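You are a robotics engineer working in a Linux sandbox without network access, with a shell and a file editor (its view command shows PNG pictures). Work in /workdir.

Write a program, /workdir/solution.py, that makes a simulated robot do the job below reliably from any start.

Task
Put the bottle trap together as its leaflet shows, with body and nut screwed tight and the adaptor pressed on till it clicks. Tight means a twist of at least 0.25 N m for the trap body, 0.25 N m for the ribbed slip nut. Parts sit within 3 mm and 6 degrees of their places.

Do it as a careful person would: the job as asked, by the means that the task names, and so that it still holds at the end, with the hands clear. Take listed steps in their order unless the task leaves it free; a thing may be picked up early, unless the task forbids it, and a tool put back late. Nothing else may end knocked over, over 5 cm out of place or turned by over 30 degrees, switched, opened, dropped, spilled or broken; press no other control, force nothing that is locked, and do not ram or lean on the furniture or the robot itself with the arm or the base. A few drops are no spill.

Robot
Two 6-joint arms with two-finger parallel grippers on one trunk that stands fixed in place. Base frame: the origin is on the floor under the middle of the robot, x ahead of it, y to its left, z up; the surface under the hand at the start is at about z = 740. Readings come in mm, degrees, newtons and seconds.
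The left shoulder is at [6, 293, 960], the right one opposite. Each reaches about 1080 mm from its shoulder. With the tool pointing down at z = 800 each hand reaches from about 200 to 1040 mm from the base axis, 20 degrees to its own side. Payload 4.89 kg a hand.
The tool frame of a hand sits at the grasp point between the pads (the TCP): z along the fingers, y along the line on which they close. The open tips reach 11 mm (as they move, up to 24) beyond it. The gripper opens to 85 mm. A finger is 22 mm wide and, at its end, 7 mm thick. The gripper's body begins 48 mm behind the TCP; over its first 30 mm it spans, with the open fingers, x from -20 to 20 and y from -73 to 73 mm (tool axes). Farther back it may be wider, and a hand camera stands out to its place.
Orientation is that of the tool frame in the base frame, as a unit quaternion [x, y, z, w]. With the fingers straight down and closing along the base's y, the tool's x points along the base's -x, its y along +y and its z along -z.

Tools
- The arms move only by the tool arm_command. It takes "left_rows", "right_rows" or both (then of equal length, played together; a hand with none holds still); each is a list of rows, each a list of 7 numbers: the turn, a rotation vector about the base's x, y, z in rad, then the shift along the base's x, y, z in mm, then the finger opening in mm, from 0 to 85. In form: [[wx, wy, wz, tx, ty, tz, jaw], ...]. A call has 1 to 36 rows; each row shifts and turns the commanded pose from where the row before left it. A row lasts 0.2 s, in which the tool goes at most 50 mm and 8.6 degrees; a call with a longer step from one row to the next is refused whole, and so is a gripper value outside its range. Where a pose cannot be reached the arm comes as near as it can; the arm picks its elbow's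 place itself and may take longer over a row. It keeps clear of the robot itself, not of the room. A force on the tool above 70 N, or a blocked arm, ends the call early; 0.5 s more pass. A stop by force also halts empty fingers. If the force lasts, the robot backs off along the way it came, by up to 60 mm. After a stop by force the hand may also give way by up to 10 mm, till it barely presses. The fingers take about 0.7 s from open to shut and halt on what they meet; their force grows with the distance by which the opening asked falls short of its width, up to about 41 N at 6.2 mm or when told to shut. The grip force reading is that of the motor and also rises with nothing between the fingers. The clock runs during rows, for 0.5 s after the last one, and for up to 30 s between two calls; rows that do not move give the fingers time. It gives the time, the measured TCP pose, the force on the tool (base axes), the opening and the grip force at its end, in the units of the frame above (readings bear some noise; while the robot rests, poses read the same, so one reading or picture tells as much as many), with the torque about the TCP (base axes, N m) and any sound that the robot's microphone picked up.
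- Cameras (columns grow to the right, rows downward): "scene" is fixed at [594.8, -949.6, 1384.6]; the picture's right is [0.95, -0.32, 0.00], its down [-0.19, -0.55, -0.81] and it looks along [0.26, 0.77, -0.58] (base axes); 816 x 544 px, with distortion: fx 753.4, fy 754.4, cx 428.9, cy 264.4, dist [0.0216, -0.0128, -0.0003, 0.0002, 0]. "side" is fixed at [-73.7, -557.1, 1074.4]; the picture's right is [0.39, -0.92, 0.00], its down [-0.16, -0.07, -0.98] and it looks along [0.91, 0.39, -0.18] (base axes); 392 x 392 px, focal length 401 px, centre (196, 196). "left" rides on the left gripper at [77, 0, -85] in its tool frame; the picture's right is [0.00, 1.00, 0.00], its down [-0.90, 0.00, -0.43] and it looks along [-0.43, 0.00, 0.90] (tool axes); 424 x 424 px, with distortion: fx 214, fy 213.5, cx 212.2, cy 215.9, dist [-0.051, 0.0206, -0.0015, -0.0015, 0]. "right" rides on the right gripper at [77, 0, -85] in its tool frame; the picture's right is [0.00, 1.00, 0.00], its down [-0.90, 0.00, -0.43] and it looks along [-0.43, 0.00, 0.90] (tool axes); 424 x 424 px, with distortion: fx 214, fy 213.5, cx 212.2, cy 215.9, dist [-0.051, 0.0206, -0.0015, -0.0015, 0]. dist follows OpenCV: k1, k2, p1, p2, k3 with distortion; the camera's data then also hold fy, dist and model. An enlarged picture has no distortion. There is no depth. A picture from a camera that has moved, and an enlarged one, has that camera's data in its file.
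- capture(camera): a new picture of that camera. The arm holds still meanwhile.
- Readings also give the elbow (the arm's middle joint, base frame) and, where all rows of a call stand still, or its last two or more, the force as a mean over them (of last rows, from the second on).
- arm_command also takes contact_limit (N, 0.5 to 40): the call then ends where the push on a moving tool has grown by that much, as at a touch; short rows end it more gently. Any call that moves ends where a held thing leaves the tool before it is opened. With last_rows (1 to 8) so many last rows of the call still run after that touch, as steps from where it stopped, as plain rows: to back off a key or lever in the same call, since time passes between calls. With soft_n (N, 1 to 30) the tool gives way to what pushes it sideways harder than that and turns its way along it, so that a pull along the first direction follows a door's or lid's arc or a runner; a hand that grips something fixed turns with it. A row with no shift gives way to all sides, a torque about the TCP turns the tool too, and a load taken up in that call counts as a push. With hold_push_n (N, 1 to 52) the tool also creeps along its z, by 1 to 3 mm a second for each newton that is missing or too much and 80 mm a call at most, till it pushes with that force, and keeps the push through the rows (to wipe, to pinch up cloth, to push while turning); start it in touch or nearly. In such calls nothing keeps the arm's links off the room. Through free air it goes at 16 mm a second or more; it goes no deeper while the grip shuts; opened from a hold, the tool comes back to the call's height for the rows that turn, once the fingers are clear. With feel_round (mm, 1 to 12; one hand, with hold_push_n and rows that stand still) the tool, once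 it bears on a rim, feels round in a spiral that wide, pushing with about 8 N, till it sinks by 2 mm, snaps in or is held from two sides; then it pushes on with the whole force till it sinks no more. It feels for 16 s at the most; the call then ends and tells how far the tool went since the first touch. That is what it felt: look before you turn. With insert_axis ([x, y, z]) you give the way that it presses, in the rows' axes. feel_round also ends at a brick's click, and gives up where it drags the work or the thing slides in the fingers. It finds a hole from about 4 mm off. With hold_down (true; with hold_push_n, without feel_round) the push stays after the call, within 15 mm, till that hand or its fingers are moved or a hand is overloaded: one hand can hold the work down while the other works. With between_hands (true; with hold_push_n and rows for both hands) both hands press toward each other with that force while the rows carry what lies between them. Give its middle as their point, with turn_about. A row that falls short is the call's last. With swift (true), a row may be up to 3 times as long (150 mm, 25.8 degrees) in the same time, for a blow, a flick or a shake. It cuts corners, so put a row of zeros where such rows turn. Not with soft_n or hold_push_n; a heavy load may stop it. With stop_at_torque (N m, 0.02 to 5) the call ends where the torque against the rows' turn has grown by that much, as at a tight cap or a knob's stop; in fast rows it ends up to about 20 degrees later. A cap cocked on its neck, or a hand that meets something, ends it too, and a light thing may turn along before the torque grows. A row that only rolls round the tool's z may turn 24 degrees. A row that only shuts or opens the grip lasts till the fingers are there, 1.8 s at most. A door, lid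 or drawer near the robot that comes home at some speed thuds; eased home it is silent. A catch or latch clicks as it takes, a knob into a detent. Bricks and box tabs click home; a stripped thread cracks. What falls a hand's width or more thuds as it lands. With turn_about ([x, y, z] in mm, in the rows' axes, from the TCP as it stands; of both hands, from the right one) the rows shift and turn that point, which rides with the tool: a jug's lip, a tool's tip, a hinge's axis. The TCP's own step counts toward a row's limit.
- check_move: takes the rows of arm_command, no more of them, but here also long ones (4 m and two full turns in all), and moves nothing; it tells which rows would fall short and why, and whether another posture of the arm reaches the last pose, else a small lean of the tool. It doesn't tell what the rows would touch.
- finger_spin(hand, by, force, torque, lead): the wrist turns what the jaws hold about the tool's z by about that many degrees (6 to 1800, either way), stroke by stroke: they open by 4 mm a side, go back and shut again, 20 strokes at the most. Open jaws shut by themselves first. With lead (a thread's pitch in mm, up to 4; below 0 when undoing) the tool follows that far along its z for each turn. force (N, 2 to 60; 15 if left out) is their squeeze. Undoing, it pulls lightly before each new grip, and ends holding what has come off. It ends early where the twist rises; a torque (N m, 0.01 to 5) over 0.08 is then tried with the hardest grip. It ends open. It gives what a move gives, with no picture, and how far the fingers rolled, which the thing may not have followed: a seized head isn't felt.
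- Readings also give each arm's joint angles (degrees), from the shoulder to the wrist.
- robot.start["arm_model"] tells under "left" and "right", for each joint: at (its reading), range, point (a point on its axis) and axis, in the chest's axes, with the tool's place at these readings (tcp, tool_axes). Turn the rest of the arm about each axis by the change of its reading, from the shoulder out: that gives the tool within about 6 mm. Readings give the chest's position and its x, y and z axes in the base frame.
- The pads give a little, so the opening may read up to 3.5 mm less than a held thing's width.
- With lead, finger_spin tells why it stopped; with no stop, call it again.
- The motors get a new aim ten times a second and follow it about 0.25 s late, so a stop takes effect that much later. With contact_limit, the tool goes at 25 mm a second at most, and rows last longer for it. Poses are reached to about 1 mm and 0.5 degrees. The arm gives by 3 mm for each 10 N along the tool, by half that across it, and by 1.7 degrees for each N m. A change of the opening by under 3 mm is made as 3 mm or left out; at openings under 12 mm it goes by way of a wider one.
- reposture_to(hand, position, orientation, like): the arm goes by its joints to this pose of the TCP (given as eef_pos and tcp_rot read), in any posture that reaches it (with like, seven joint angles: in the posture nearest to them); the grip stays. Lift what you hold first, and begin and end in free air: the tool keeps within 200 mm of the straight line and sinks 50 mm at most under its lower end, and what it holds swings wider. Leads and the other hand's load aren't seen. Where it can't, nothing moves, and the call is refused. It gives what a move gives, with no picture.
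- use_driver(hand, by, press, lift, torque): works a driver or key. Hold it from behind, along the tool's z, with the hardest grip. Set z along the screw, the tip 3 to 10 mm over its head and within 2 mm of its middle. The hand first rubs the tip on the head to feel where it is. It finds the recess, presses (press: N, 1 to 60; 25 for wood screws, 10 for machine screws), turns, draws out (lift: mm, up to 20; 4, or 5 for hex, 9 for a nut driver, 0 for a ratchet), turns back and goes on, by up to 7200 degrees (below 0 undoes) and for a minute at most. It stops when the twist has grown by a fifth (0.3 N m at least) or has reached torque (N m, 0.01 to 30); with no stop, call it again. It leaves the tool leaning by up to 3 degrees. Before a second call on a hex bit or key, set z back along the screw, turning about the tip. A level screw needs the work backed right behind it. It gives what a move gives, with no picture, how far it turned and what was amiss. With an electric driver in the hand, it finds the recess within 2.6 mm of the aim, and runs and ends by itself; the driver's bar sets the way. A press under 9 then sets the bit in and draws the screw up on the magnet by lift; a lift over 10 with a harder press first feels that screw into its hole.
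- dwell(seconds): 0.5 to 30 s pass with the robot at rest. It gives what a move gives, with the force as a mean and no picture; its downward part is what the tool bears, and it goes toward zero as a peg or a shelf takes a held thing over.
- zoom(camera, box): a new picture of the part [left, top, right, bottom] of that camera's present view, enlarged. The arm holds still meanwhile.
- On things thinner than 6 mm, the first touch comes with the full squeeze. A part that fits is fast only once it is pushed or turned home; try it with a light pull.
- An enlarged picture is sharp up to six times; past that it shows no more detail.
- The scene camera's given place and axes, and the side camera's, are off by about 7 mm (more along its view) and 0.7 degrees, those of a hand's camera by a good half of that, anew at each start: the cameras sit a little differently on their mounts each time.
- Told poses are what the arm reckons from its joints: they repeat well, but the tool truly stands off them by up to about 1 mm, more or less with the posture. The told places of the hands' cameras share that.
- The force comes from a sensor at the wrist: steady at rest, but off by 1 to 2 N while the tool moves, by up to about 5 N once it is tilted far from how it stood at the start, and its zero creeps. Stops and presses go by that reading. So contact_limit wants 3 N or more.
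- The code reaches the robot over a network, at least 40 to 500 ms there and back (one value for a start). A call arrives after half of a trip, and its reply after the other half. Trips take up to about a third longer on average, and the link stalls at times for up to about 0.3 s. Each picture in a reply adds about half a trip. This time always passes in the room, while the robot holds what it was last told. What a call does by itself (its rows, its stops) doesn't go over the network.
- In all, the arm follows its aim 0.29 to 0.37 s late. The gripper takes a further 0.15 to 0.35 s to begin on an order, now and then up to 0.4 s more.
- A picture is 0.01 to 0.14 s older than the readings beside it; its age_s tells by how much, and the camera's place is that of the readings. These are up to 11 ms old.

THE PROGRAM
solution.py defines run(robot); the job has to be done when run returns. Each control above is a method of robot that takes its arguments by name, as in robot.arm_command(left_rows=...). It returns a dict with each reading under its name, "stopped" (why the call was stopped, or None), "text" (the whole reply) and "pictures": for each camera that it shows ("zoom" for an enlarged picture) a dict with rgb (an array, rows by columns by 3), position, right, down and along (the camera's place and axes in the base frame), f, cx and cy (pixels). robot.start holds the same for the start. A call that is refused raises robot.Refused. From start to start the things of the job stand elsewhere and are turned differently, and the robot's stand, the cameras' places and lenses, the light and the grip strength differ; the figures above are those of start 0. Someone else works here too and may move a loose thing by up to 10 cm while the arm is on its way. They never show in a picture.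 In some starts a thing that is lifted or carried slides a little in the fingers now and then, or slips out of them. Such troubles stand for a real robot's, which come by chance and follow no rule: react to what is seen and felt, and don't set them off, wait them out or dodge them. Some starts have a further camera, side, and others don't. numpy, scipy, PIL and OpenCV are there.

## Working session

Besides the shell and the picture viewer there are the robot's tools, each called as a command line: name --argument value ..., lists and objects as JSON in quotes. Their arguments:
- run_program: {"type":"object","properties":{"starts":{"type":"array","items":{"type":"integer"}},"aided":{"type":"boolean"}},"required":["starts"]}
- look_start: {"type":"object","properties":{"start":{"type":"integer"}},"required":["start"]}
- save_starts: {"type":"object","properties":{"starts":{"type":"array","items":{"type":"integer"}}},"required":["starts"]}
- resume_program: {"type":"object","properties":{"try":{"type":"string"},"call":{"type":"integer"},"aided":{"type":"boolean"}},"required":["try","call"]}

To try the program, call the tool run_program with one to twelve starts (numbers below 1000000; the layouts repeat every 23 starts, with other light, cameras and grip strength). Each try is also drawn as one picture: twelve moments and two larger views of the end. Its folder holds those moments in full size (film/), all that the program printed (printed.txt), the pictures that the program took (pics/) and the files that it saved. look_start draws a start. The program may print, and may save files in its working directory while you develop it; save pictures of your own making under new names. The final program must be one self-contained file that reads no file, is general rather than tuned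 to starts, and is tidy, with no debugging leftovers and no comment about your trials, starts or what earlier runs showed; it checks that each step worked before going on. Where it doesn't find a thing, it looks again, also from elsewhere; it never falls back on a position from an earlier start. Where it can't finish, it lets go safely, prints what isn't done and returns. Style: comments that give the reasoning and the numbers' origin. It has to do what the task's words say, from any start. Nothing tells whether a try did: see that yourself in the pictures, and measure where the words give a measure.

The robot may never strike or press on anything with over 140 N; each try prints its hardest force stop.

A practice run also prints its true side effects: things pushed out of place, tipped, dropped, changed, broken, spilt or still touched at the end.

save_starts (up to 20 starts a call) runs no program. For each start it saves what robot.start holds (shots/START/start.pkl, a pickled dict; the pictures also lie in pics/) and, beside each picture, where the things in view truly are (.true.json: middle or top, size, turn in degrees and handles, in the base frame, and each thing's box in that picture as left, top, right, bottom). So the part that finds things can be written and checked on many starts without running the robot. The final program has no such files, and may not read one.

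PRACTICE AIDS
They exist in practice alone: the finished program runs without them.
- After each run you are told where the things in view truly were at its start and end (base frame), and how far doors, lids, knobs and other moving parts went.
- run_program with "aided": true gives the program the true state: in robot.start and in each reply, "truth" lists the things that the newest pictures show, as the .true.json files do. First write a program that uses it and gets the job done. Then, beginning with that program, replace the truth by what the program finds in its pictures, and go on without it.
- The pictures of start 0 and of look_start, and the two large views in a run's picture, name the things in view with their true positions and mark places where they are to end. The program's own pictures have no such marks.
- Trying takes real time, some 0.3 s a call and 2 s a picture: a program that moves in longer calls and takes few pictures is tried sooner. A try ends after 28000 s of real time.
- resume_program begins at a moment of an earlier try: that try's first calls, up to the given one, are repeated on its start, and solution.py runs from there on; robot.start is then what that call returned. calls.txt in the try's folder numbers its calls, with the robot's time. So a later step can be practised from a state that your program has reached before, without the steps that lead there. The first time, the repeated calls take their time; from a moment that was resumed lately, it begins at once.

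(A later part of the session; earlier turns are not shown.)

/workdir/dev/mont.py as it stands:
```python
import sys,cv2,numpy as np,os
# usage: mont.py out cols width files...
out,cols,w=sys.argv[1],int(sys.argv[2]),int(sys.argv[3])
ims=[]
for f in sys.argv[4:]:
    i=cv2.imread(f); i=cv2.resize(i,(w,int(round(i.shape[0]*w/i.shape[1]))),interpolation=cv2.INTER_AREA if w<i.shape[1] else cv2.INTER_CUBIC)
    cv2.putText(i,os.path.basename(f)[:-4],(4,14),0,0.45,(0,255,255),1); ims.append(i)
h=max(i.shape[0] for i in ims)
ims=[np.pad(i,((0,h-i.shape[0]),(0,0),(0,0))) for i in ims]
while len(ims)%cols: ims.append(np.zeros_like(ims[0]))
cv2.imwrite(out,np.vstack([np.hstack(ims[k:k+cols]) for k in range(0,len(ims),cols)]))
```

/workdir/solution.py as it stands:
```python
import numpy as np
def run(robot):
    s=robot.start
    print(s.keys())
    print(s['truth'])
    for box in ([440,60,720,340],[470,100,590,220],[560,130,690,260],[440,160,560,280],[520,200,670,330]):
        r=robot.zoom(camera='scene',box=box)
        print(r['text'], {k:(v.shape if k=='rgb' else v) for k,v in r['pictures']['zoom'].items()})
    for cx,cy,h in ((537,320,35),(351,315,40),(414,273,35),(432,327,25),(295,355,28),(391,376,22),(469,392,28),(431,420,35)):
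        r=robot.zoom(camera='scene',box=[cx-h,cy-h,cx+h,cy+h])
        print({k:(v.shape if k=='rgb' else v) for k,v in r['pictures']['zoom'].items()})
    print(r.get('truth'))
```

View /workdir/dev/m1.png

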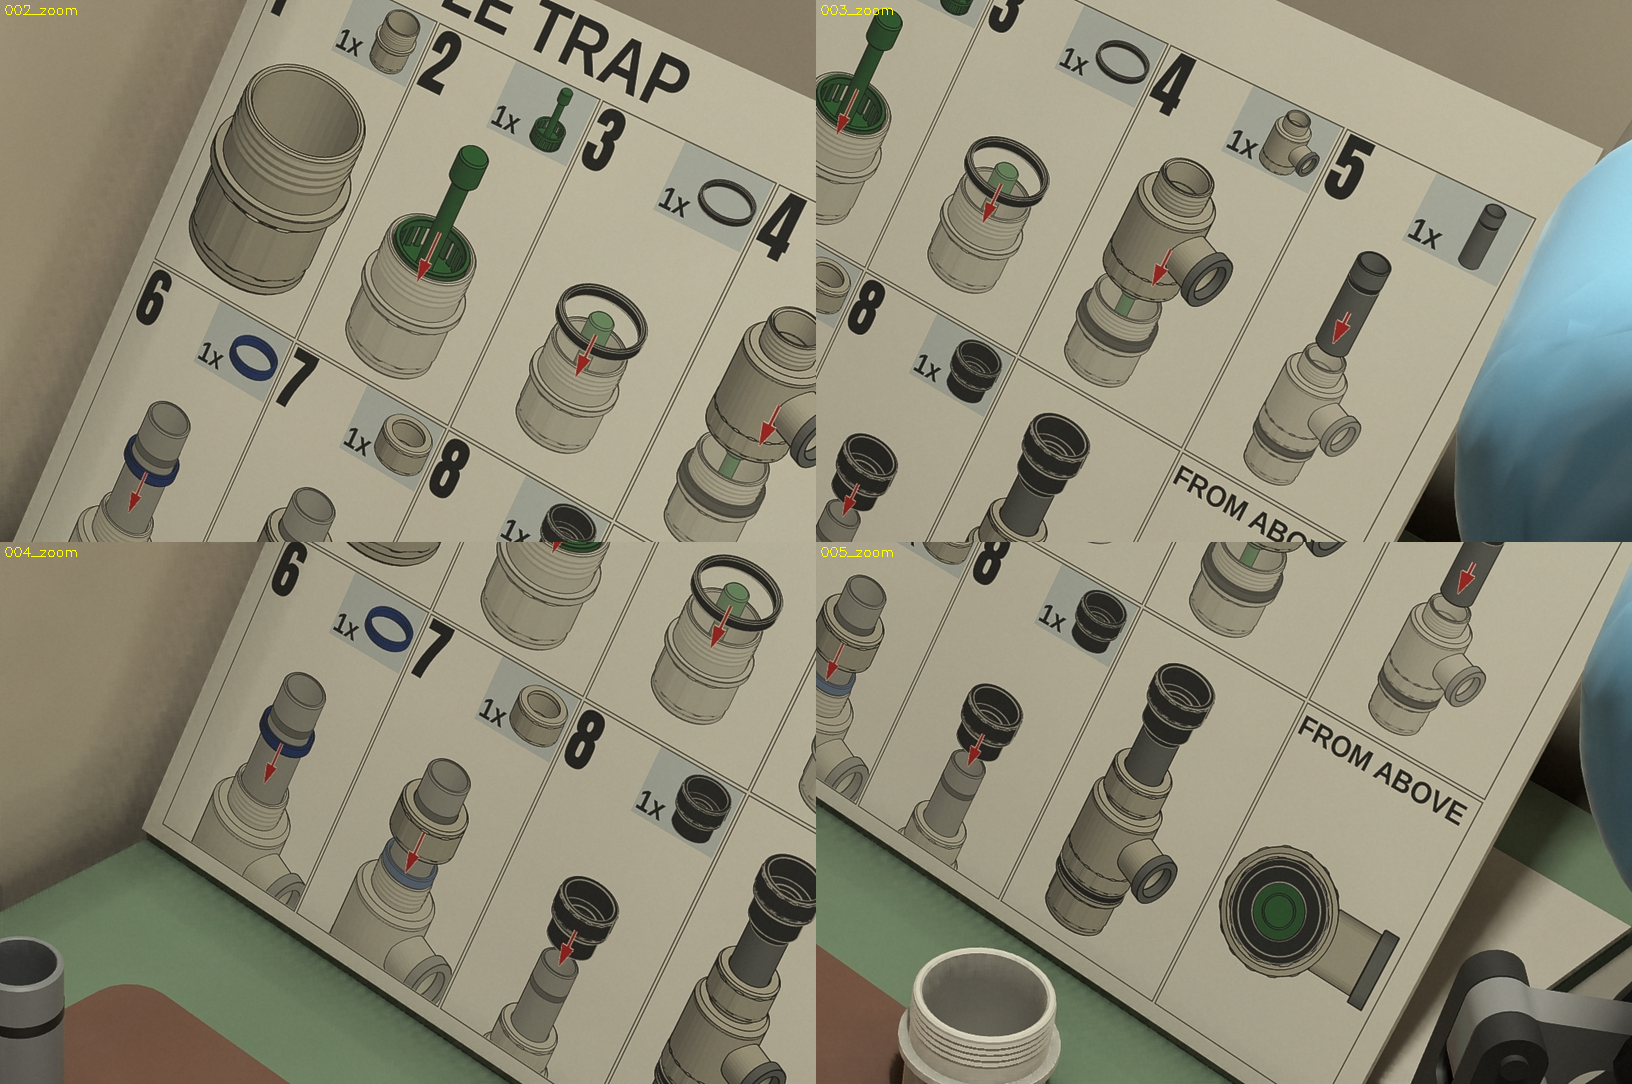

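View /workdir/dev/m2.png

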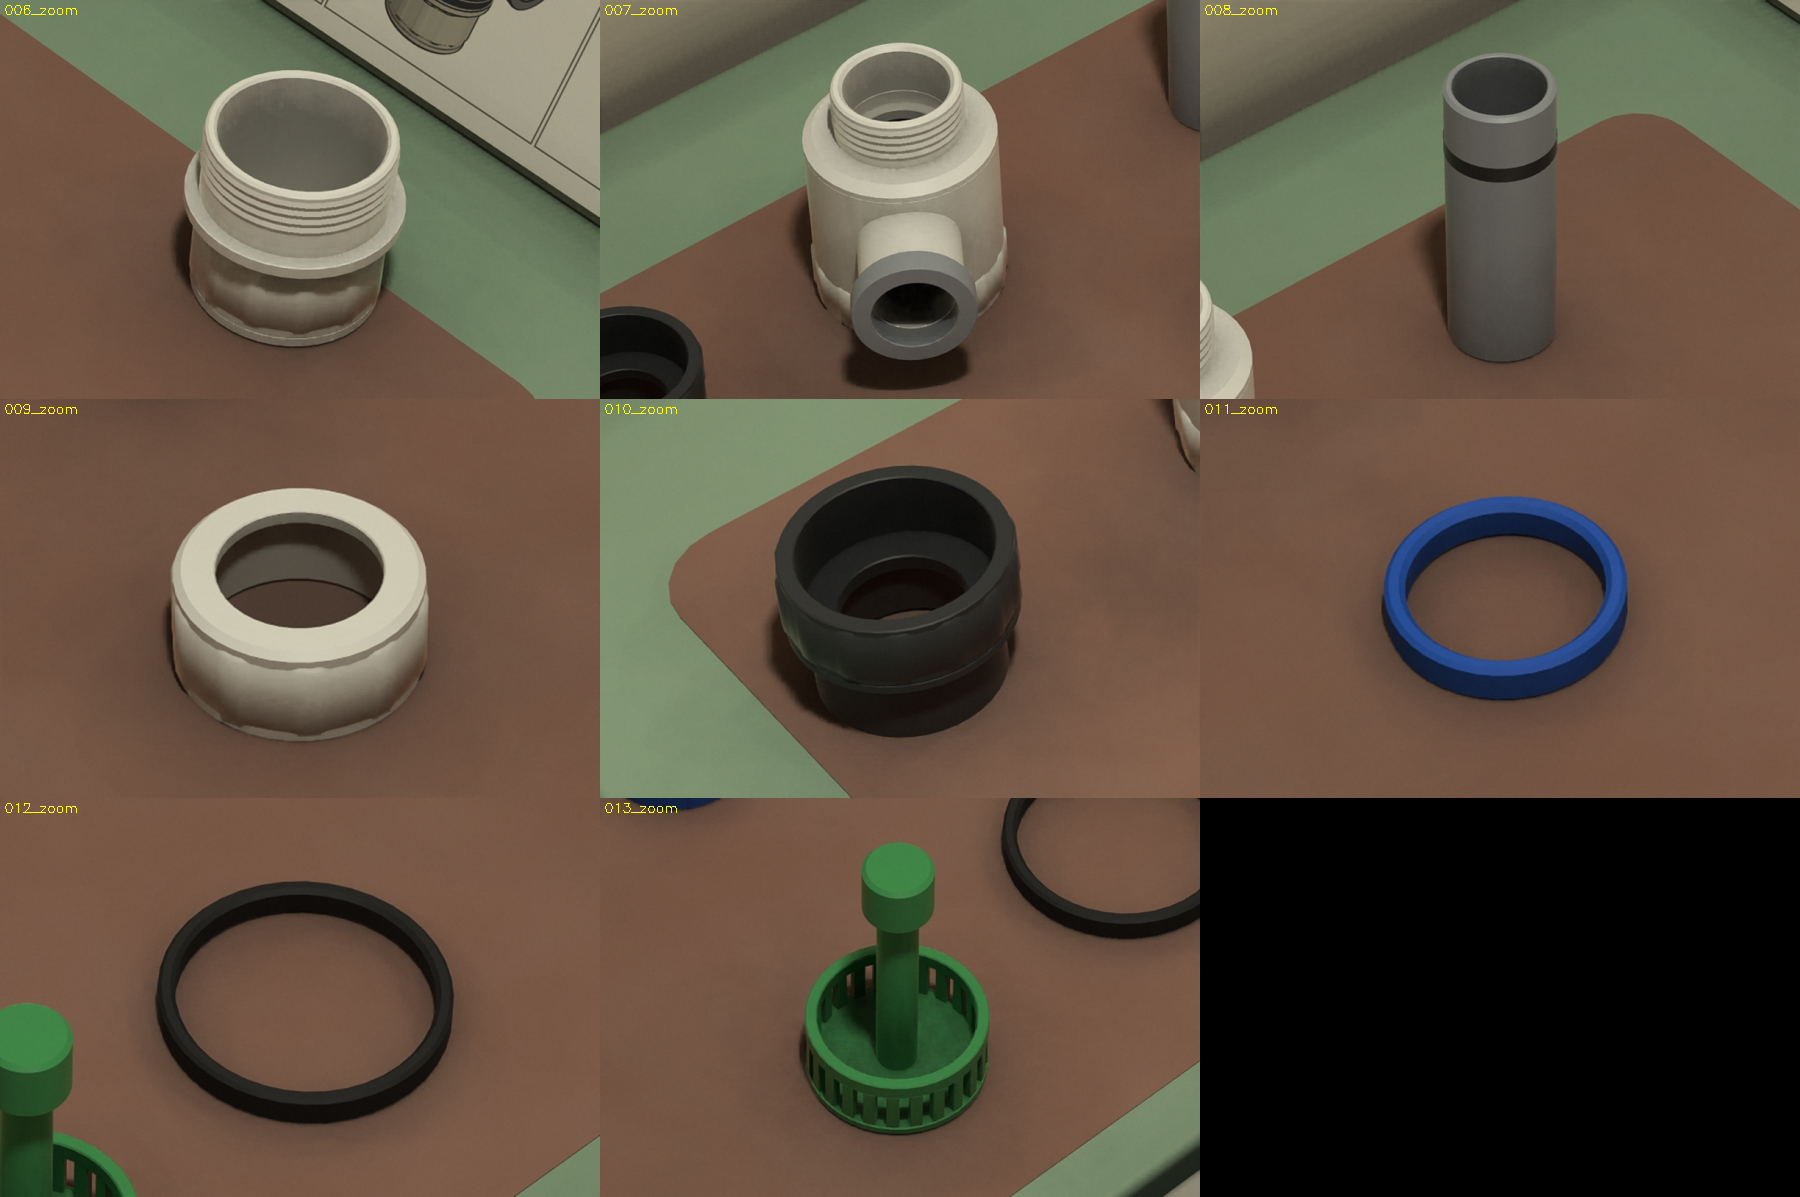

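```bash
cd /workdir; cat > dev/common.py <<'E'
import pickle,json,glob,numpy as np,cv2
def load(s):
    d=pickle.load(open(f'/workdir/shots/{s}/start.pkl','rb'))
    th={}
    for f in glob.glob(f'/workdir/shots/{s}/pics/*.true.json'):
        for t in json.load(open(f))['things']: th[t['name']]=t
    return d,th
def loadpic(f):
    p=json.load(open(f.replace('.png','.json')))
    p={k:(np.array(v) if isinstance(v,list) else v) for k,v in p.items()}
    p['rgb']=cv2.imread(f)[:,:,::-1].copy()
    return p
def proj(p,X):
    X=np.asarray(X,float)-p['position']
    z=X@p['along']; x=X@p['right']/z; y=X@p['down']/z
    if 'dist' in p:
        k1,k2,p1,p2,k3=p['dist']; r=x*x+y*y; g=1+k1*r+k2*r*r+k3*r**3
        x,y=x*g+2*p1*x*y+p2*(r+2*x*x),y*g+p1*(r+2*y*y)+2*p2*x*y
    return np.stack([p['cx']+p['f']*x,p['cy']+p.get('fy',p['f'])*y],-1)
E
cat > dev/rect.py <<'E'
from common import *
out=[]
for s in (2,8,9,16,14,22):
    d,th=load(s); t=th['wooden linen tray']; a=np.radians(t['yaw']+90)
    ex=np.array([np.cos(a),np.sin(a),0]); ey=np.array([-np.sin(a),np.cos(a),0]); o=np.array(t['centre'][:2]+[740.])
    u,v=np.meshgrid(np.arange(-300,300),np.arange(650,50,-1))
    X=o+u[...,None]*ex+v[...,None]*ey
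    p=d['pictures']['scene']; q=proj(p,X).astype(np.float32)
    im=cv2.remap(p['rgb'],q[...,0],q[...,1],cv2.INTER_LINEAR)
    for k in range(0,600,50): im[k,::4]=255; im[::4,k]=255
    out.append(im)
cv2.imwrite('/workdir/dev/m1.png',np.vstack([np.hstack(out[:3]),np.hstack(out[3:])])[:,:,::-1])
allp=[]
for s in range(23):
    for ss in (s,s+23):
        if ss<40:
            d,th=load(ss)
            if 'wooden linen tray' in th: break
    else: print(s,'no tray'); continue
    if 'wooden linen tray' not in th: continue
    t=th['wooden linen tray']; a=np.radians(t['yaw']+90)
    R=np.array([[np.cos(a),np.sin(a)],[-np.sin(a),np.cos(a)]]); o=np.array(t['centre'][:2])
    base=np.array([60,-420 if abs(a)>.1 else 420])
    print(s,'robot',(R@-o).round(),' '.join('%s(%d,%d|%d)'%(n.split()[-1][:4],*(R@(np.array(x['centre'][:2])-o)),np.linalg.norm(x['centre'][:2]-base)) for n,x in th.items() if 'size' in x and 'tray' not in n))
E
cd dev; python3 rect.py
```

```text
0 robot [-780.  -30.] bowl(-35,393|789) siev(-144,370|719) seal(126,402|891) tube(-79,516|878) wash(17,280|727) body(107,277|785) nut(-62,223|633) adap(-146,275|632)
1 robot [-830. -130.] bowl(-144,367|828) siev(72,375|946) seal(-7,386|910) tube(-70,305|807) wash(67,267|858) body(-77,225|737) nut(-154,454|904) adap(36,193|781)
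2 robot [-830. -130.] bowl(-49,380|883) siev(-187,344|789) seal(48,231|818) tube(-91,200|708) wash(-137,414|873) body(88,415|987) nut(-43,284|805) adap(-171,207|672)
3 robot [-880.  -30.] bowl(-35,277|755) siev(77,301|851) seal(13,403|883) tube(35,195|749) wash(-101,473|875) body(-203,202|591) nut(-138,373|770) adap(-214,382|742)
4 robot [-780. -129.] bowl(-181,203|642) siev(-91,450|904) seal(9,313|830) tube(-58,210|706) wash(-16,471|955) body(120,280|870) nut(-175,294|728) adap(-74,364|832)
5 robot [-830.  -30.] bowl(-26,240|700) siev(-150,495|850) seal(125,284|838) tube(-125,276|669) wash(-65,473|869) body(47,450|910) nut(-213,366|707) adap(-137,371|745)
6 robot [-830.  -30.] bowl(-49,255|697) siev(8,514|942) seal(-94,503|881) tube(82,235|773) wash(-91,390|783) body(-7,403|840) nut(-151,316|690) adap(-173,219|594)
7 robot [-780.  -30.] bowl(-176,480|809) siev(-36,424|816) seal(-186,261|602) tube(51,235|716) wash(-72,222|626) body(91,394|863) nut(-23,313|729) adap(-125,381|736)
8 robot [-830. -130.] bowl(-50,355|861) siev(-43,249|776) seal(-203,395|831) tube(-146,178|660) wash(63,292|875) body(51,400|954) nut(-148,309|774) adap(-172,486|927)
9 robot [-630.  -80.] bowl(44,243|621) siev(-169,488|427) seal(-18,476|568) tube(-31,332|539) wash(147,198|730) body(114,394|686) nut(-97,375|474) adap(-152,284|421)
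10 robot [-830.  -30.] bowl(26,241|737) siev(-218,183|540) seal(-160,328|696) tube(55,323|817) wash(-7,326|779) body(-41,411|828) nut(-151,405|769) adap(-133,188|592)
11 robot [-830.  -30.] bowl(-42,404|821) siev(-94,253|667) seal(-142,506|864) tube(77,362|860) wash(-188,319|675) body(103,239|792) nut(-77,322|733) adap(-127,396|771)
12 robot [-780. -129.] bowl(125,238|840) siev(-123,200|664) seal(-36,214|722) tube(41,433|949) wash(-102,313|774) body(-93,420|875) nut(3,344|853) adap(-195,425|846)
13 robot [-680.  -30.] bowl(81,435|702) siev(-142,493|488) seal(-149,389|471) tube(-60,243|578) wash(128,197|772) body(-196,253|445) nut(111,288|738) adap(-12,331|610)
14 robot [-580.  -30.] bowl(108,358|628) siev(-166,355|355) seal(-67,419|453) tube(-102,318|424) wash(98,506|628) body(-198,430|324) nut(-31,503|501) adap(-122,223|431)
15 robot [-780. -180.] bowl(14,231|806) siev(139,239|889) seal(-13,383|923) tube(-203,311|782) wash(-86,224|747) body(87,465|1043) nut(-147,422|906) adap(-184,239|721)
16 robot [-730.  -80.] bowl(-173,446|508) siev(9,258|683) seal(-44,477|640) tube(-84,234|595) wash(-29,358|641) body(75,344|745) nut(147,197|829) adap(-196,245|483)
17 robot [-680.  -30.] bowl(77,306|702) siev(-71,428|550) seal(52,447|674) tube(-78,181|580) wash(30,228|669) body(-144,394|476) nut(-62,349|559) adap(-150,201|506)
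18 robot [-829.  -80.] bowl(-152,326|742) siev(53,354|878) seal(-132,453|865) tube(5,473|948) wash(102,270|847) body(-28,309|792) nut(121,168|791) adap(-149,230|659)
19 no tray
20 robot [-830.  -30.] bowl(-28,300|745) siev(-130,403|776) seal(-223,277|621) tube(93,278|811) wash(2,462|895) body(112,382|899) nut(-22,223|690) adap(-128,230|629)
21 robot [-830.  -30.] bowl(-130,209|611) siev(-108,385|771) seal(-202,488|824) tube(-24,321|764) wash(-22,227|693) body(-7,491|913) nut(73,369|863) adap(-200,416|758)
22 robot [-780.  -80.] bowl(-54,398|828) siev(-45,193|658) seal(47,248|759) tube(140,423|955) wash(98,338|862) body(-236,258|626) nut(45,410|890) adap(-74,492|904)
```

View /workdir/dev/m1.png

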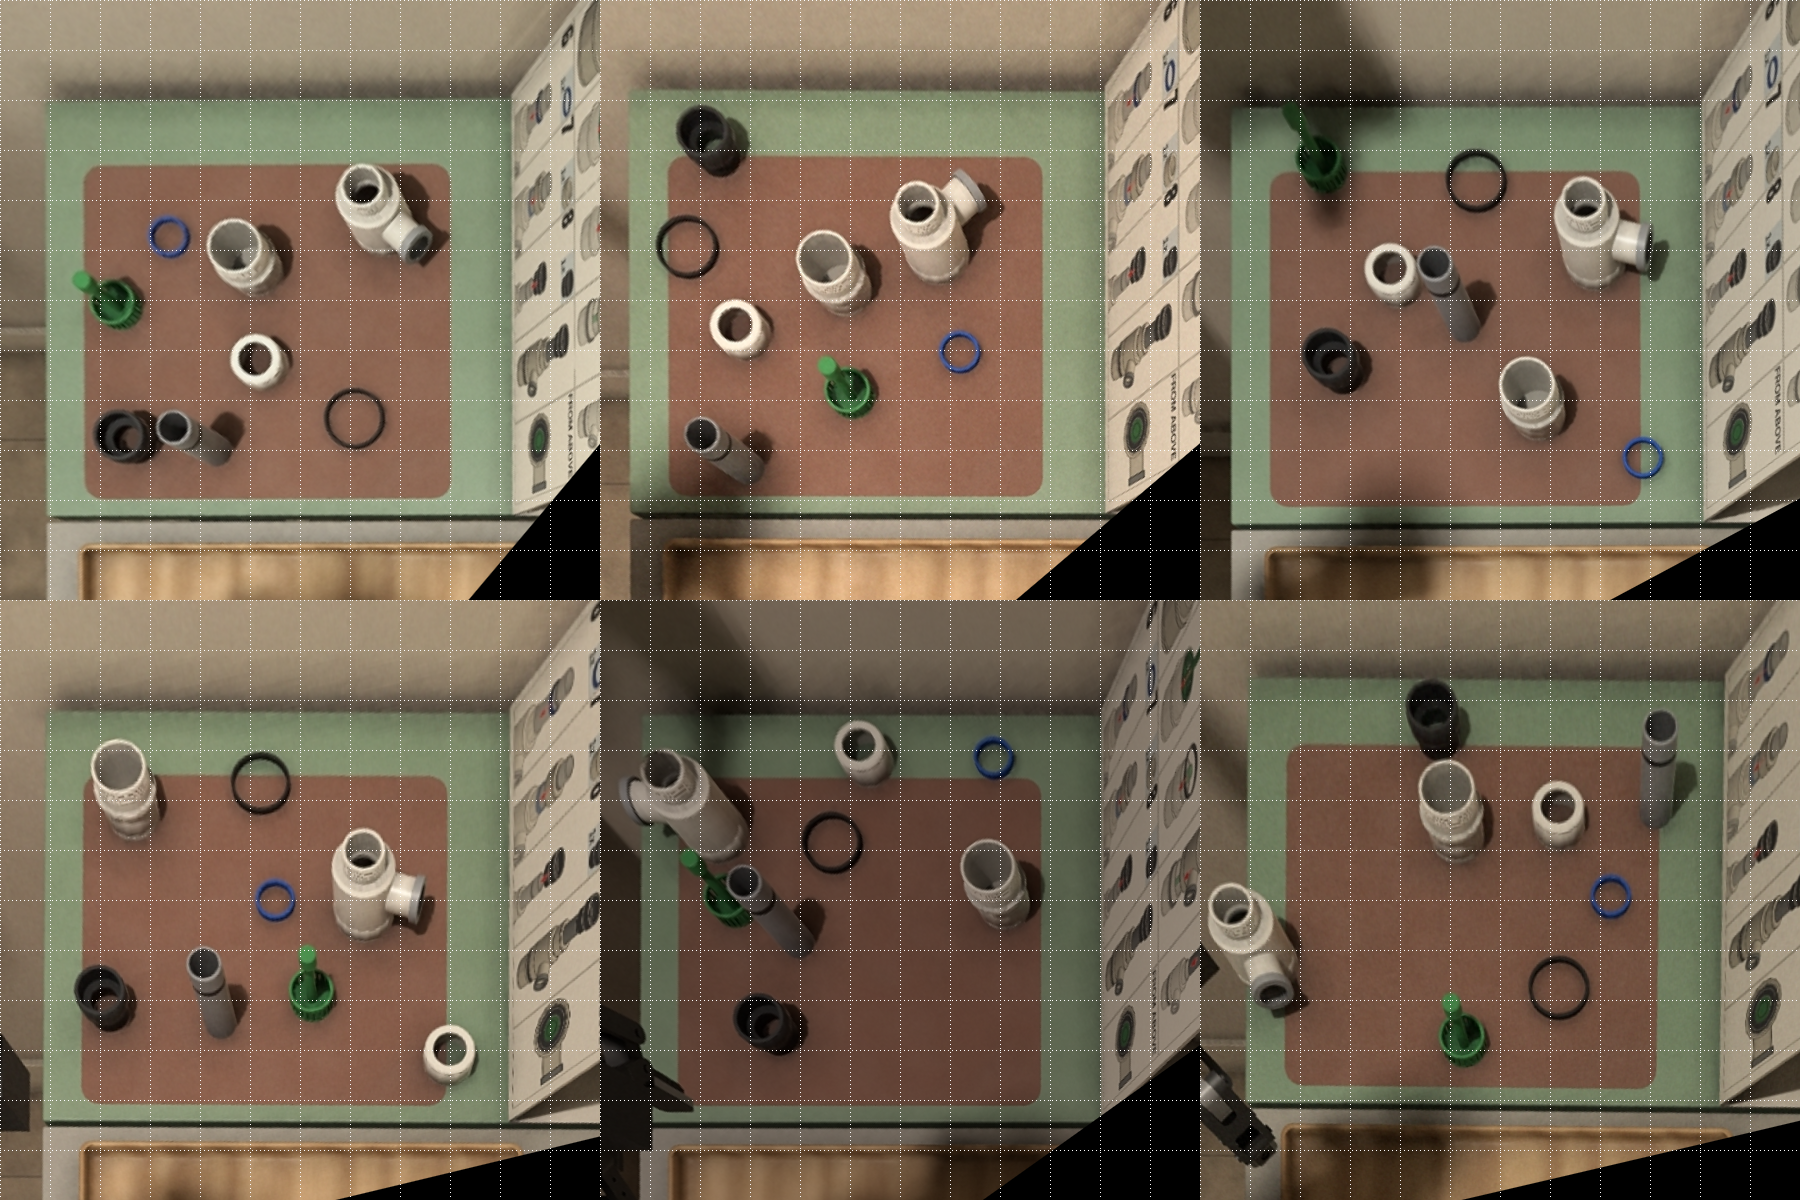

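```bash
cd /workdir/dev; cat >> common.py <<'E'
def ray(p,uv):
    uv=np.asarray(uv,float).reshape(-1,1,2)
    K=np.array([[p['f'],0,p['cx']],[0,p.get('fy',p['f']),p['cy']],[0,0,1]])
    n=cv2.undistortPoints(uv,K,np.asarray(p.get('dist',np.zeros(5)),float)).reshape(-1,2)
    d=n[:,:1]*p['right']+n[:,1:]*p['down']+p['along']
    return (d/np.linalg.norm(d,axis=1,keepdims=True)).squeeze()
def tframe(th):
    t=th['wooden linen tray']; a=np.radians(t['yaw']+90)
    return np.array(t['centre'][:2]+[0.]),np.array([[np.cos(a),np.sin(a),0],[-np.sin(a),np.cos(a),0],[0,0,1]])
E
cat > tri.py <<'E'
from common import *
def tri(obs,dim=3):
    A=0;b=0;L=[]
    for s,c,uv in obs:
        d,th=load(s);o,R=tframe(th);p=d['pictures'][c]
        P=(R@(p['position']-o))[:dim];r=(R@ray(p,uv))[:dim];r/=np.linalg.norm(r)
        M=np.eye(dim)-np.outer(r,r);A=A+M;b=b+M@P;L.append((M,P))
    X=np.linalg.solve(A,b);return X.round(),[round(float(np.linalg.norm(M@(X-P)))) for M,P in L]
print('room corner',tri([(12,'scene',(546,50)),(1,'scene',(580,70)),(20,'scene',(668,60)),(15,'scene',(621,25)),(5,'scene',(765,100)),(10,'scene',(790,100)),(0,'side',(349,60))],2))
print('leaflet top wall side',tri([(12,'scene',(505,72)),(0,'scene',(795,169)),(1,'scene',(533,88)),(20,'scene',(616,120)),(15,'scene',(583,53)),(5,'scene',(696,133)),(10,'scene',(711,187)),(7,'scene',(798,172)),(21,'scene',(749,133)),(4,'scene',(583,10))]))
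print('leaflet top near side',tri([(0,'scene',(750,427)),(1,'scene',(659,172)),(20,'scene',(747,203)),(10,'scene',(703,322)),(7,'scene',(802,447)),(21,'scene',(756,403))]))
print('leaflet foot near side',tri([(1,'scene',(571,318)),(20,'scene',(645,347)),(10,'scene',(568,436)),(21,'scene',(534,523))]))
print('table corner wall',tri([(12,'scene',(216,341)),(0,'scene',(331,234)),(1,'scene',(252,259)),(20,'scene',(333,275)),(15,'scene',(278,313)),(4,'scene',(265,307))]))
out=[]
for s,c in ((0,'left'),(14,'left'),(9,'left'),(7,'left')):
    d,th=load(s);o,R=tframe(th);p=d['pictures'][c]
    u,v=np.meshgrid(np.arange(-1200,0,3),np.arange(1000,100,-3))
    X=o+u[...,None]*R[0]+v[...,None]*R[1]
    q=proj(p,X).astype(np.float32); im=cv2.remap(p['rgb'],q[...,0],q[...,1],cv2.INTER_LINEAR)
    for vv in (500,600,700): im[(1000-vv)//3,::6]=(255,255,0)
    out.append(cv2.resize(im,None,fx=1.5,fy=1.5))
cv2.imwrite('m1.png',np.vstack([np.hstack(out[:2]),np.hstack(out[2:])])[:,:,::-1])
E
python3 tri.py
```

```text
room corner (array([468., 564.]), [6, 6, 7, 4, 21, 9, 23])
leaflet top wall side (array([359., 562., 999.]), [19, 19, 20, 3, 30, 25, 34, 2, 6, 14])
leaflet top near side (array([367., 150., 989.]), [16, 16, 5, 28, 7, 4])
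leaflet foot near side (array([223., 149., 733.]), [14, 3, 23, 15])
table corner wall (array([-263.,  542.,  747.]), [12, 14, 14, 3, 9, 5])
```

View /workdir/dev/m1.png

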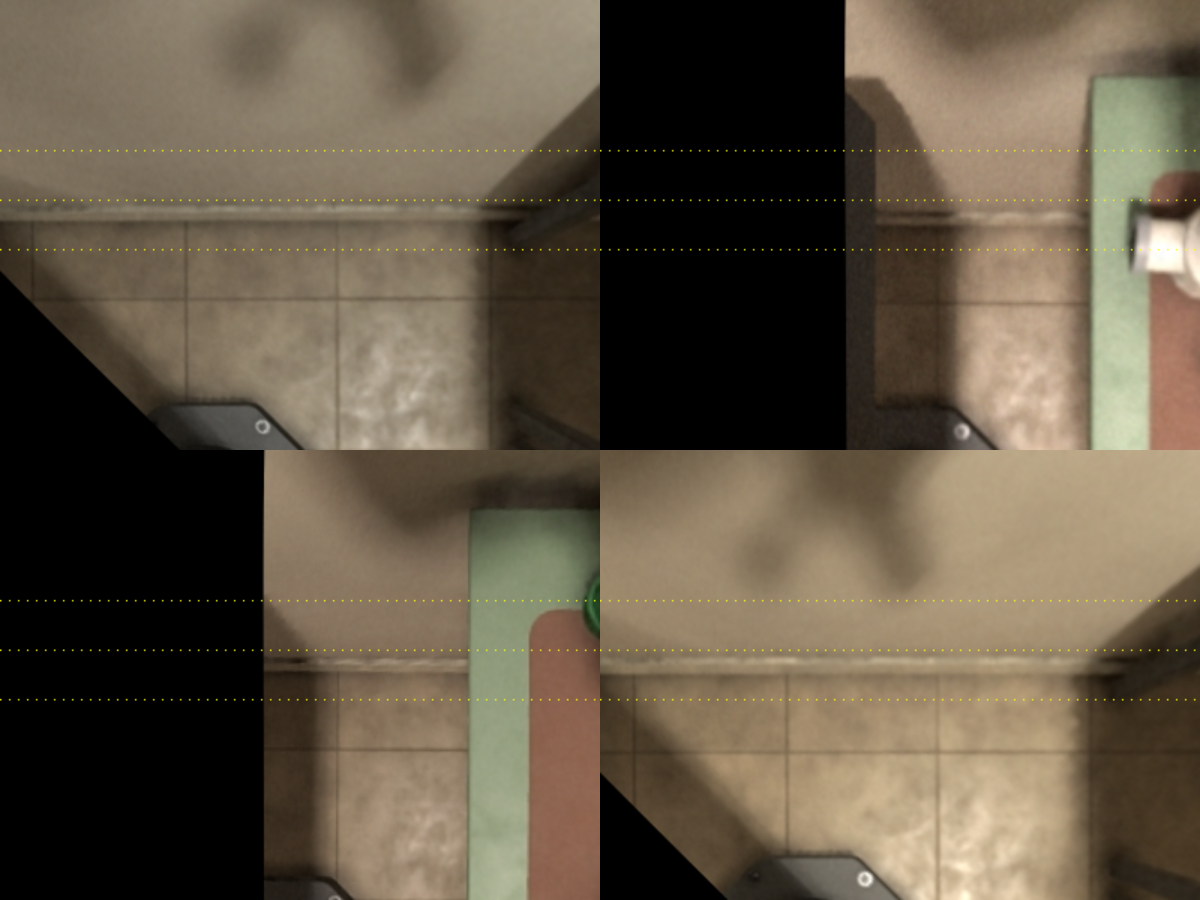

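```bash
cd /workdir
cat > dev/mini.py <<'E'
import numpy as np
from scipy.spatial.transform import Rotation as Rot
np.set_printoptions(precision=2,suppress=True,linewidth=200)
DOWN=np.diag([-1.,1,-1])
def pose(yaw,tilt=0):
    return Rot.from_euler('ZY',[yaw,-tilt],degrees=True).as_matrix()@DOWN
def tip(g): return 11+57.15*(np.sqrt(1-((g/2-5)/57.15)**2)-0.755)
class H:
    def __init__(s,robot,hand,gap=85):
        s.robot=robot;s.h=hand;s.gap=gap;s.up(robot.start)
    def up(s,r):
        s.r=r
        if r.get('truth'): s.T={t['name'].split()[-1]:t for t in r['truth']}
        if s.h+'_eef_pos' in r:
            s.p=np.array(r[s.h+'_eef_pos']);s.R=Rot.from_quat(r[s.h+'_tcp_rot']).as_matrix()
        return r
    def say(s,m):
        r=s.r;h=s.h
        e=Rot.from_matrix(s.R@DOWN).as_euler('ZYX',degrees=True)
        print(m,'t',r.get('time_s'),s.p,e,'F',r.get(h+'_force'),'T',r.get(h+'_wrist_torque'),'gap',r.get(h+'_finger_gap'),r.get(h+'_gripper_force'),r.get('stopped') or '',{k:v for k,v in r.items() if not k.startswith(('left_','right_','chest')) and k not in('text','truth','pictures','time_s','stopped','arm_model')} or '')
    def tr(s,*n):
        for k in n: t=s.T.get(k); print('   ',k,t and (t['centre'],t['size'],t['yaw'],t['tilt'],t['foot_top_z']),t and {a:b for a,b in t.items() if a not in('name','centre','size','yaw','tilt','foot_top_z','box')} or '')
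    def rows(s,rows,**kw):
        for i in range(0,len(rows),36):
            r=s.up(s.robot.arm_command(**{s.h+'_rows':[list(map(float,x)) for x in rows[i:i+36]]},**kw))
            if r['stopped']: break
        return r
    def go(s,p=None,R=None,gap=None,step=30,turn=8,still=1,**kw):
        if gap is not None: s.gap=gap
        d=np.zeros(3) if p is None else np.array(p)-s.p
        w=np.zeros(3) if R is None else Rot.from_matrix(R@s.R.T).as_rotvec()
        n=int(max(1,np.ceil(np.linalg.norm(d)/step),np.ceil(np.degrees(np.linalg.norm(w))/turn)))
        return s.rows([[*w/n,*d/n,s.gap]]*n+[[0]*6+[s.gap]]*still,**kw)
    def by(s,d,**kw): return s.go(s.p+d,**kw)
    def grip(s,g,n=3): s.gap=g; return s.rows([[0]*6+[g]]*n)
    def cap(s,c=None):
        r=s.robot.capture(camera=c or s.h); 
        if r.get('truth'): s.T={t['name'].split()[-1]:t for t in r['truth']}
        return r['pictures'][c or s.h]
    def zoom(s,X,rad,cam=None):
        if cam is None:
            x=s.R.T@(np.array(X)-s.p)-[77,0,-85]; c=np.array([[0,1,0],[-.903,0,-.43],[-.43,0,.903]])@x; f,cx,cy,W,Hh=214,212,216,424,424
        else:
            x=np.array(X)-cam['position']; c=np.array([cam['right'],cam['down'],cam['along']])@x; f,cx,cy=cam['f'],cam['cx'],cam['cy'];Hh,W=cam['rgb'].shape[:2]
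        u,v,h=cx+f*c[0]/c[2],cy+f*c[1]/c[2],f*rad/c[2]
        b=[max(0,u-h),max(0,v-h),min(W,u+h),min(Hh,v+h)]
        r=s.robot.zoom(camera=s.h if cam is None else 'scene',box=[int(round(k)) for k in b])
        if r.get('truth'): s.T={t['name'].split()[-1]:t for t in r['truth']}
        p=r['pictures']['zoom'];p['tcp']=s.p.copy();p['R']=s.R.copy();p['q']=s.r.get(s.h+'_joint angles');return p
    def axis(s,n):
        t=s.T[n];c=np.array(t['centre'][:2])
        if n=='body': a=np.radians(t['yaw']);c=c-14*np.array([np.cos(a),np.sin(a)])
        return c
E
cat dev/mini.py - > solution.py <<'E'
import pickle,time
def run(robot):
    h=H(robot,'right');T0=dict(h.T);ax={n:h.axis(n) for n in T0 if n not in('towel','tray')};out=[]
    t=time.time();r=h.go([560,-350,950],pose(0));print(r['text'],r.keys(),r['pictures'].keys(),time.time()-t);h.say('a')
    for n in ('sieve','adaptor','seal','nut','bowl','washer','tube','body'):
        top=T0[n]['foot_top_z'][1];z=max(top+40,800 if n!='washer' else 850)
        h.go([*h.p[:2],880]);h.go([*ax[n],880],pose(0))
        for yaw in ((0,-70,70) if n not in('bowl',) else (0,-70,-140,70,140)):
            h.go([*ax[n],z],pose(yaw),still=2);h.say(n)
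            p=h.zoom([*ax[n],(top+740)/2+(top-740)*.15],{'body':58,'washer':26,'nut':32,'adaptor':34,'seal':38}.get(n,42));out.append((n,p))
    h.go([*h.p[:2],900],pose(0))
    for n,at,yaw in (('sieve',[490,-190,800],-45),('adaptor',[570,-200,820],-60),('nut',[660,-110,810],-30),('body',[700,-170,840],-25),('bowl',[660,-400,840],-5),('tube',[740,-300,840],-30)):
        h.go([*h.p[:2],900]);h.go([*at[:2],900],pose(yaw,42));h.go(np.array(at)+[0,0,15],still=2);h.say(n)
        p=h.zoom([*ax[n],T0[n]['centre'][2]],{'body':58,'tube':52,'nut':30,'adaptor':30}.get(n,42));out.append((n,p))
    h.cap()
    pickle.dump((out,T0,robot.start['arm_model']),open('geo.pkl','wb'))
E
```

```text
(no output)
```

run_program --starts '[10]' --aided true

```text
start 10: the program ran to its end; ended at 162 s after 95 calls; force stops 0; side effects: none; picture: runs/005_start10/film.png
truly, at the start (base frame, mm): trap bowl middle [797.0, -414.0, 768.0], turned -71.0 degrees; scrap sieve middle [583.0, -282.0, 775.0], turned 129.0 degrees; bowl seal middle [727.0, -220.0, 743.0], turned 43.0 degrees; inlet tube middle [876.0, -376.0, 785.0], turned -144.0 degrees; tube washer middle [834.0, -330.0, 743.0], turned 124.0 degrees; trap body middle [870.0, -246.0, 780.0], turned -133.0 degrees; ribbed slip nut middle [788.0, -172.0, 752.0], turned 37.0 degrees; waste adaptor middle [647.0, -338.0, 758.0], turned -67.0 degrees; wooden linen tray middle [608.0, -566.0, 751.0], turned -135.0 degrees; hand towel middle [410.0, -668.0, 760.0], its own corners [[505.0, -706.0, 741.0], [473.0, -614.0, 741.0], [255.0, -668.0, 741.0], [425.0, -650.0, 768.0]], 24% lying open
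truly, at the end (base frame, mm): trap bowl middle [797.0, -414.0, 768.0], turned -71.0 degrees; scrap sieve middle [647.0, -258.0, 775.0], turned 133.0 degrees; bowl seal middle [727.0, -220.0, 743.0], turned 43.0 degrees; inlet tube middle [876.0, -376.0, 785.0], turned -144.0 degrees; tube washer middle [834.0, -330.0, 743.0], turned 124.0 degrees; trap body middle [870.0, -246.0, 780.0], turned -133.0 degrees; ribbed slip nut middle [788.0, -172.0, 752.0], turned 37.0 degrees; waste adaptor middle [647.0, -338.0, 758.0], turned -67.0 degrees; wooden linen tray middle [608.0, -566.0, 751.0], turned -135.0 degrees; leaflet middle [1079.0, -551.0, 873.0], turned -135.0 degrees
ow a turn about the tool's z of": [180.0, -160.0]}
tube t 106.7 [ 875.4 -375.9  870.2] [-70.05  -0.16  -0.03] F [-1.1, -0.7, 0.2] T [0.09, -0.17, 0.0] gap 85.2 0.2  {"right joints allow a turn about the tool's z of": [110.0, -230.0]}
tube t 112.1 [ 875.5 -376.2  870.4] [70.05  0.09  0.07] F [-1.2, -0.1, -0.4] T [0.01, -0.16, -0.01] gap 85.2 0.0  {"right joints allow a turn about the tool's z of": [250.0, -90.0]}
body t 118.2 [ 879.6 -235.9  859.7] [-0.11  0.    0.11] F [-0.6, -0.6, -0.5] T [0.07, -0.06, 0.01] gap 85.2 0.2  {"right joints allow a turn about the tool's z of": [170.0, -170.0]}
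body t 121.8 [ 879.8 -236.   859.9] [-69.89   0.12  -0.23] F [-0.7, -1.1, 0.2] T [0.15, -0.09, 0.01] gap 85.2 0.1  {"right joints allow a turn about the tool's z of": [100.0, -240.0]}
body t 127.1 [ 879.7 -235.9  859.8] [70.05  0.2  -0.28] F [-0.9, -1.0, 0.4] T [0.12, -0.12, 0.02] gap 85.2 0.2  {"right joints allow a turn about the tool's z of": [240.0, -100.0]}
sieve t 135.8 [ 626.2 -206.3  899.9] [-27.72 -27.47  -3.66] F [-1.4, 0.0, 0.0] T [0.04, -0.19, 0.07] gap 85.2 0.1  {'right hand out of reach, approached as far as the arm can': 'row 1 (row 1: the arm would meet the other arm; short by 27.0 mm and 0.0 degrees)', "right joints allow a turn about the tool's z of": [130.0, -210.0]}
adaptor t 139.9 [ 626.2 -206.3  899.9] [-27.72 -27.47  -3.66] F [-1.3, 0.0, 0.1] T [0.04, -0.17, 0.08] gap 85.2 0.0  {'right hand out of reach, approached as far as the arm can': 'row 1 (row 1: the arm would meet the other arm; short by 29.0 mm and 0.0 degrees)', "right joints allow a turn about the tool's z of": [130.0, -210.0]}
nut t 143.9 [ 628.1 -202.4  897.9] [-27.72 -27.47  -3.66] F [-2.0, 0.2, 0.0] T [0.0, -0.27, 0.09] gap 85.2 0.2  {'right hand out of reach, approached as far as the arm can': 'row 1 (row 1: the arm would meet the other arm; short by 21.0 mm and 0.0 degrees)', "right joints allow a turn about the tool's z of": [130.0, -210.0]}
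body t 148.8 [ 699.5 -170.7  854.8] [-27.65 -27.3   -3.96] F [-2.2, 0.3, 0.6] T [0.03, -0.28, 0.1] gap 85.2 0.1  {"right joints allow a turn about the tool's z of": [130.0, -210.0]}
bowl t 155.2 [ 659.7 -399.8  854.3] [ -5.14 -42.23   0.26] F [-3.2, -0.4, 0.1] T [0.08, -0.31, 0.07] gap 85.2 0.0  {"right joints allow a turn about the tool's z of": [180.0, -170.0]}
tube t 161.1 [ 739.9 -300.6  855.2] [-30.07 -41.85   0.08] F [-2.4, 0.6, 1.0] T [0.02, -0.19, 0.1] gap 85.2 0.0  {"right joints allow a turn about the tool's z of": [140.0, -200.0]}
```

```bash
cd /workdir; R=runs/005_start10; ls $R; sed 's/{"right joints.*//' $R/printed.txt | head -48 | cut -c1-420; python3 dev/mont.py dev/m1.png 6 300 $R/pics/*zoom.png $R/pics/0[1-9]*right.png
```

```text
calls.txt
film
film.png
geo.pkl
pics
printed.txt
solution.py
time_s: 2.5
left_eef_pos: [472.7, -33.6, 1104.0]
left_tcp_rot: [0.0, 1.0, 0.0, 0.0]
left_force: [-0.1, -0.1, 0.2]
left_wrist_torque: [0.01, 0.0, 0.01]
left_finger_gap: 85.2
left_gripper_force: 0.1
left_joint angles: [35.1, 14.6, 0.0, 79.1, 93.7, 90.0, 35.1]
left_elbow: [144.0, 353.0, 1370.9]
right_eef_pos: [560.2, -349.9, 949.9]
right_tcp_rot: [0.0, 1.0, -0.001, 0.001]
right_force: [-1.3, -1.2, -1.1]
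right_wrist_torque: [0.17, -0.19, -0.01]
right_finger_gap: 85.2
right_gripper_force: 0.0
right_joint angles: [-7.4, 6.0, 0.0, 113.1, 119.2, 90.1, -7.4]
right_elbow: [105.0, -419.1, 1383.1]
right joints allow a turn about the tool's z of: [180.0, -160.0]
chest position: [0.1, -0.1, 959.9]
chest axes: [[1.0, 0.0001, 0.0], [-0.0001, 1.0, 0.0], [0.0, 0.0, 1.0]] dict_keys(['stopped', 'text', 'time_s', 'left_eef_pos', 'left_tcp_rot', 'left_force', 'left_wrist_torque', 'left_finger_gap', 'left_gripper_force', 'left_joint angles', 'left_elbow', 'right_eef_pos', 'right_tcp_rot', 'right_force', 'right_wrist_torque', 'right_finger_gap', 'right_gripper_force', 'right_joint angles', 'right_elbow', "right joints a
a t 2.5 [ 560.2 -349.9  949.9] [ 0.   -0.11 -0.11] F [-1.3, -1.2, -1.1] T [0.17, -0.19, -0.01] gap 85.2 0.0  
sieve t 7.4 [ 583.7 -282.5  850.2] [0.   0.   0.34] F [-0.8, -0.2, 0.3] T [0.02, -0.12, 0.02] gap 85.2 0.0  
sieve t 11.0 [ 582.8 -281.9  850.3] [-69.89  -0.03   0.16] F [-0.2, -0.6, 0.2] T [0.1, -0.05, 0.02] gap 85.2 0.1  
sieve t 16.4 [ 582.6 -281.7  850.5] [69.64 -0.12 -0.22] F [-0.9, -0.1, -0.6] T [0.02, -0.13, 0.0] gap 85.2 0.0  
adaptor t 23.1 [ 646.8 -338.1  816.3] [-0.11 -0.23  0.11] F [-1.1, 0.0, -0.4] T [0.0, -0.17, 0.01] gap 85.2 0.2  
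adaptor t 26.6 [ 647.1 -338.1  816.6] [-69.8   -0.04  -0.25] F [-0.2, -0.4, -0.6] T [0.07, -0.03, 0.01] gap 85.2 0.2  
adaptor t 32.1 [ 647.1 -338.1  816.4] [69.8   0.32 -0.06] F [0.2, 0.1, -0.5] T [-0.03, 0.03, 0.0] gap 85.2 0.0  
seal t 39.2 [ 727.  -219.8  799.8] [0.46 0.23 0.12] F [-0.7, -0.5, -0.5] T [0.08, -0.12, 0.01] gap 85.2 0.1  
seal t 42.8 [ 727.  -219.7  800. ] [-70.05   0.23   0.12] F [-0.7, 0.0, 0.2] T [0.0, -0.11, 0.01] gap 85.2 0.0  
seal t 48.2 [ 727.1 -219.5  799.8] [69.8  -0.32  0.06] F [-0.1, -0.6, 0.1] T [0.1, -0.03, 0.01] gap 85.2 0.1  
nut t 55.2 [ 789.1 -172.3  803.4] [0.   0.11 0.  ] F [-1.0, -0.6, 0.2] T [0.08, -0.15, 0.01] gap 85.2 0.0  
nut t 58.8 [ 787.8 -172.6  803.4] [-69.89  -0.1   -0.35] F [0.1, 0.1, 0.0] T [-0.02, 0.0, 0.02] gap 85.2 0.0  
nut t 64.2 [ 787.9 -172.3  803.4] [69.64  0.15  0.38] F [-1.0, 0.2, -0.3] T [-0.02, -0.15, 0.02] gap 85.2 0.1  
bowl t 71.0 [ 797.3 -412.9  836.3] [-0.   -0.11  0.11] F [-1.2, -0.1, -0.5] T [-0.01, -0.18, 0.03] gap 85.2 0.0  
bowl t 74.5 [ 797.3 -413.8  836.4] [-70.21  -0.04  -0.25] F [-0.5, 0.2, -0.5] T [-0.02, -0.06, 0.01] gap 85.2 0.2  
bowl t 78.0 [ 797.  -414.2  836.5] [-140.01    0.11    0.04] F [-0.4, -0.3, -0.6] T [0.05, -0.06, 0.01] gap 85.2 0.1  
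bowl t 80.9 [ 797.1 -415.8  836.3] [174.38   0.32  -0.47] F [-0.4, -0.2, -0.4] T [0.02, -0.06, 0.02] gap 85.2 0.0  {'right hand out of reach, approached as far as the arm can': 'row 7 (row 7: joint 6 at its end (1 is at the shoulder); short by 1.0 mm and 8.0 degrees)', "right joints allow a turn about the tool's z of": [0.0, -350.0]}
bowl t 82.4 [ 796.7 -416.4  836.1] [174.38   0.21  -0.35] F [-0.9, 0.0, -0.4] T [0.0, -0.13, 0.0] gap 85.2 0.0  {'right hand out of reach, approached as far as the arm can': 'row 1 (row 1: joint 6 at its end (1 is at the shoulder); short by 1.0 mm and 7.0 degrees)', "right joints allow a turn about the tool's z of": [0.0, -350.0]}
washer t 86.6 [ 796.1 -417.3  879.7] [174.38   0.21  -0.35] F [-0.1, -0.4, -0.2] T [0.04, -0.01, 0.02] gap 85.2 0.1  {'right hand out of reach, approached as far as the arm can': 'row 1 (row 1: joint 6 at its end (1 is at the shoulder); short by 5.0 mm and 8.0 degrees)', "right joints allow a turn about the tool's z of": [0.0, -350.0]}
washer t 91.4 [ 834.  -331.1  849.6] [-70.21  -0.14  -0.6 ] F [-1.1, -0.5, -0.4] T [0.05, -0.15, 0.02] gap 85.2 0.1  
washer t 96.7 [ 834.6 -329.1  849.7] [69.8   0.32 -0.06] F [-0.8, 0.0, -0.6] T [-0.02, -0.12, 0.01] gap 85.2 0.0  
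tube t 103.2 [ 875.7 -375.7  870. ] [-0.11 -0.34 -0.11] F [-0.8, 0.3, 0.0] T [-0.04, -0.11, 0.0] gap 85.2 0.0  
tube t 106.7 [ 875.4 -375.9  870.2] [-70.05  -0.16  -0.03] F [-1.1, -0.7, 0.2] T [0.09, -0.17, 0.0] gap 85.2 0.2  
tube t 112.1 [ 875.5 -376.2  870.4] [70.05  0.09  0.07] F [-1.2, -0.1, -0.4] T [0.01, -0.16, -0.01] gap 85.2 0.0  
body t 118.2 [ 879.6 -235.9  859.7] [-0.11  0.    0.11] F [-0.6, -0.6, -0.5] T [0.07, -0.06, 0.01] gap 85.2 0.2  
body t 121.8 [ 879.8 -236.   859.9] [-69.89   0.12  -0.23] F [-0.7, -1.1, 0.2] T [0.15, -0.09, 0.01] gap 85.2 0.1  
body t 127.1 [ 879.7 -235.9  859.8] [70.05  0.2  -0.28] F [-0.9, -1.0, 0.4] T [0.12, -0.12, 0.02] gap 85.2 0.2  
sieve t 135.8 [ 626.2 -206.3  899.9] [-27.72 -27.47  -3.66] F [-1.4, 0.0, 0.0] T [0.04, -0.19, 0.07] gap 85.2 0.1  {'right hand out of reach, approached as far as the arm can': 'row 1 (row 1: the arm would meet the other arm; short by 27.0 mm and 0.0 degrees)', "right joints allow a turn about the tool's z of": [130.0, -210.0]}[ WARN:0@0.197] global loadsave.cpp:275 findDecoder imread_('runs/005_start10/pics/0[1-9]*right.png'): can't open/read file: check file path/integrity
Traceback (most recent call last):
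  File "/workdir/dev/mont.py", line 6, in <module>
    i=cv2.imread(f); i=cv2.resize(i,(w,int(round(i.shape[0]*w/i.shape[1]))),interpolation=cv2.INTER_AREA if w<i.shape[1] else cv2.INTER_CUBIC)
                                                 ^^^^^^^
AttributeError: 'NoneType' object has no attribute 'shape'
```

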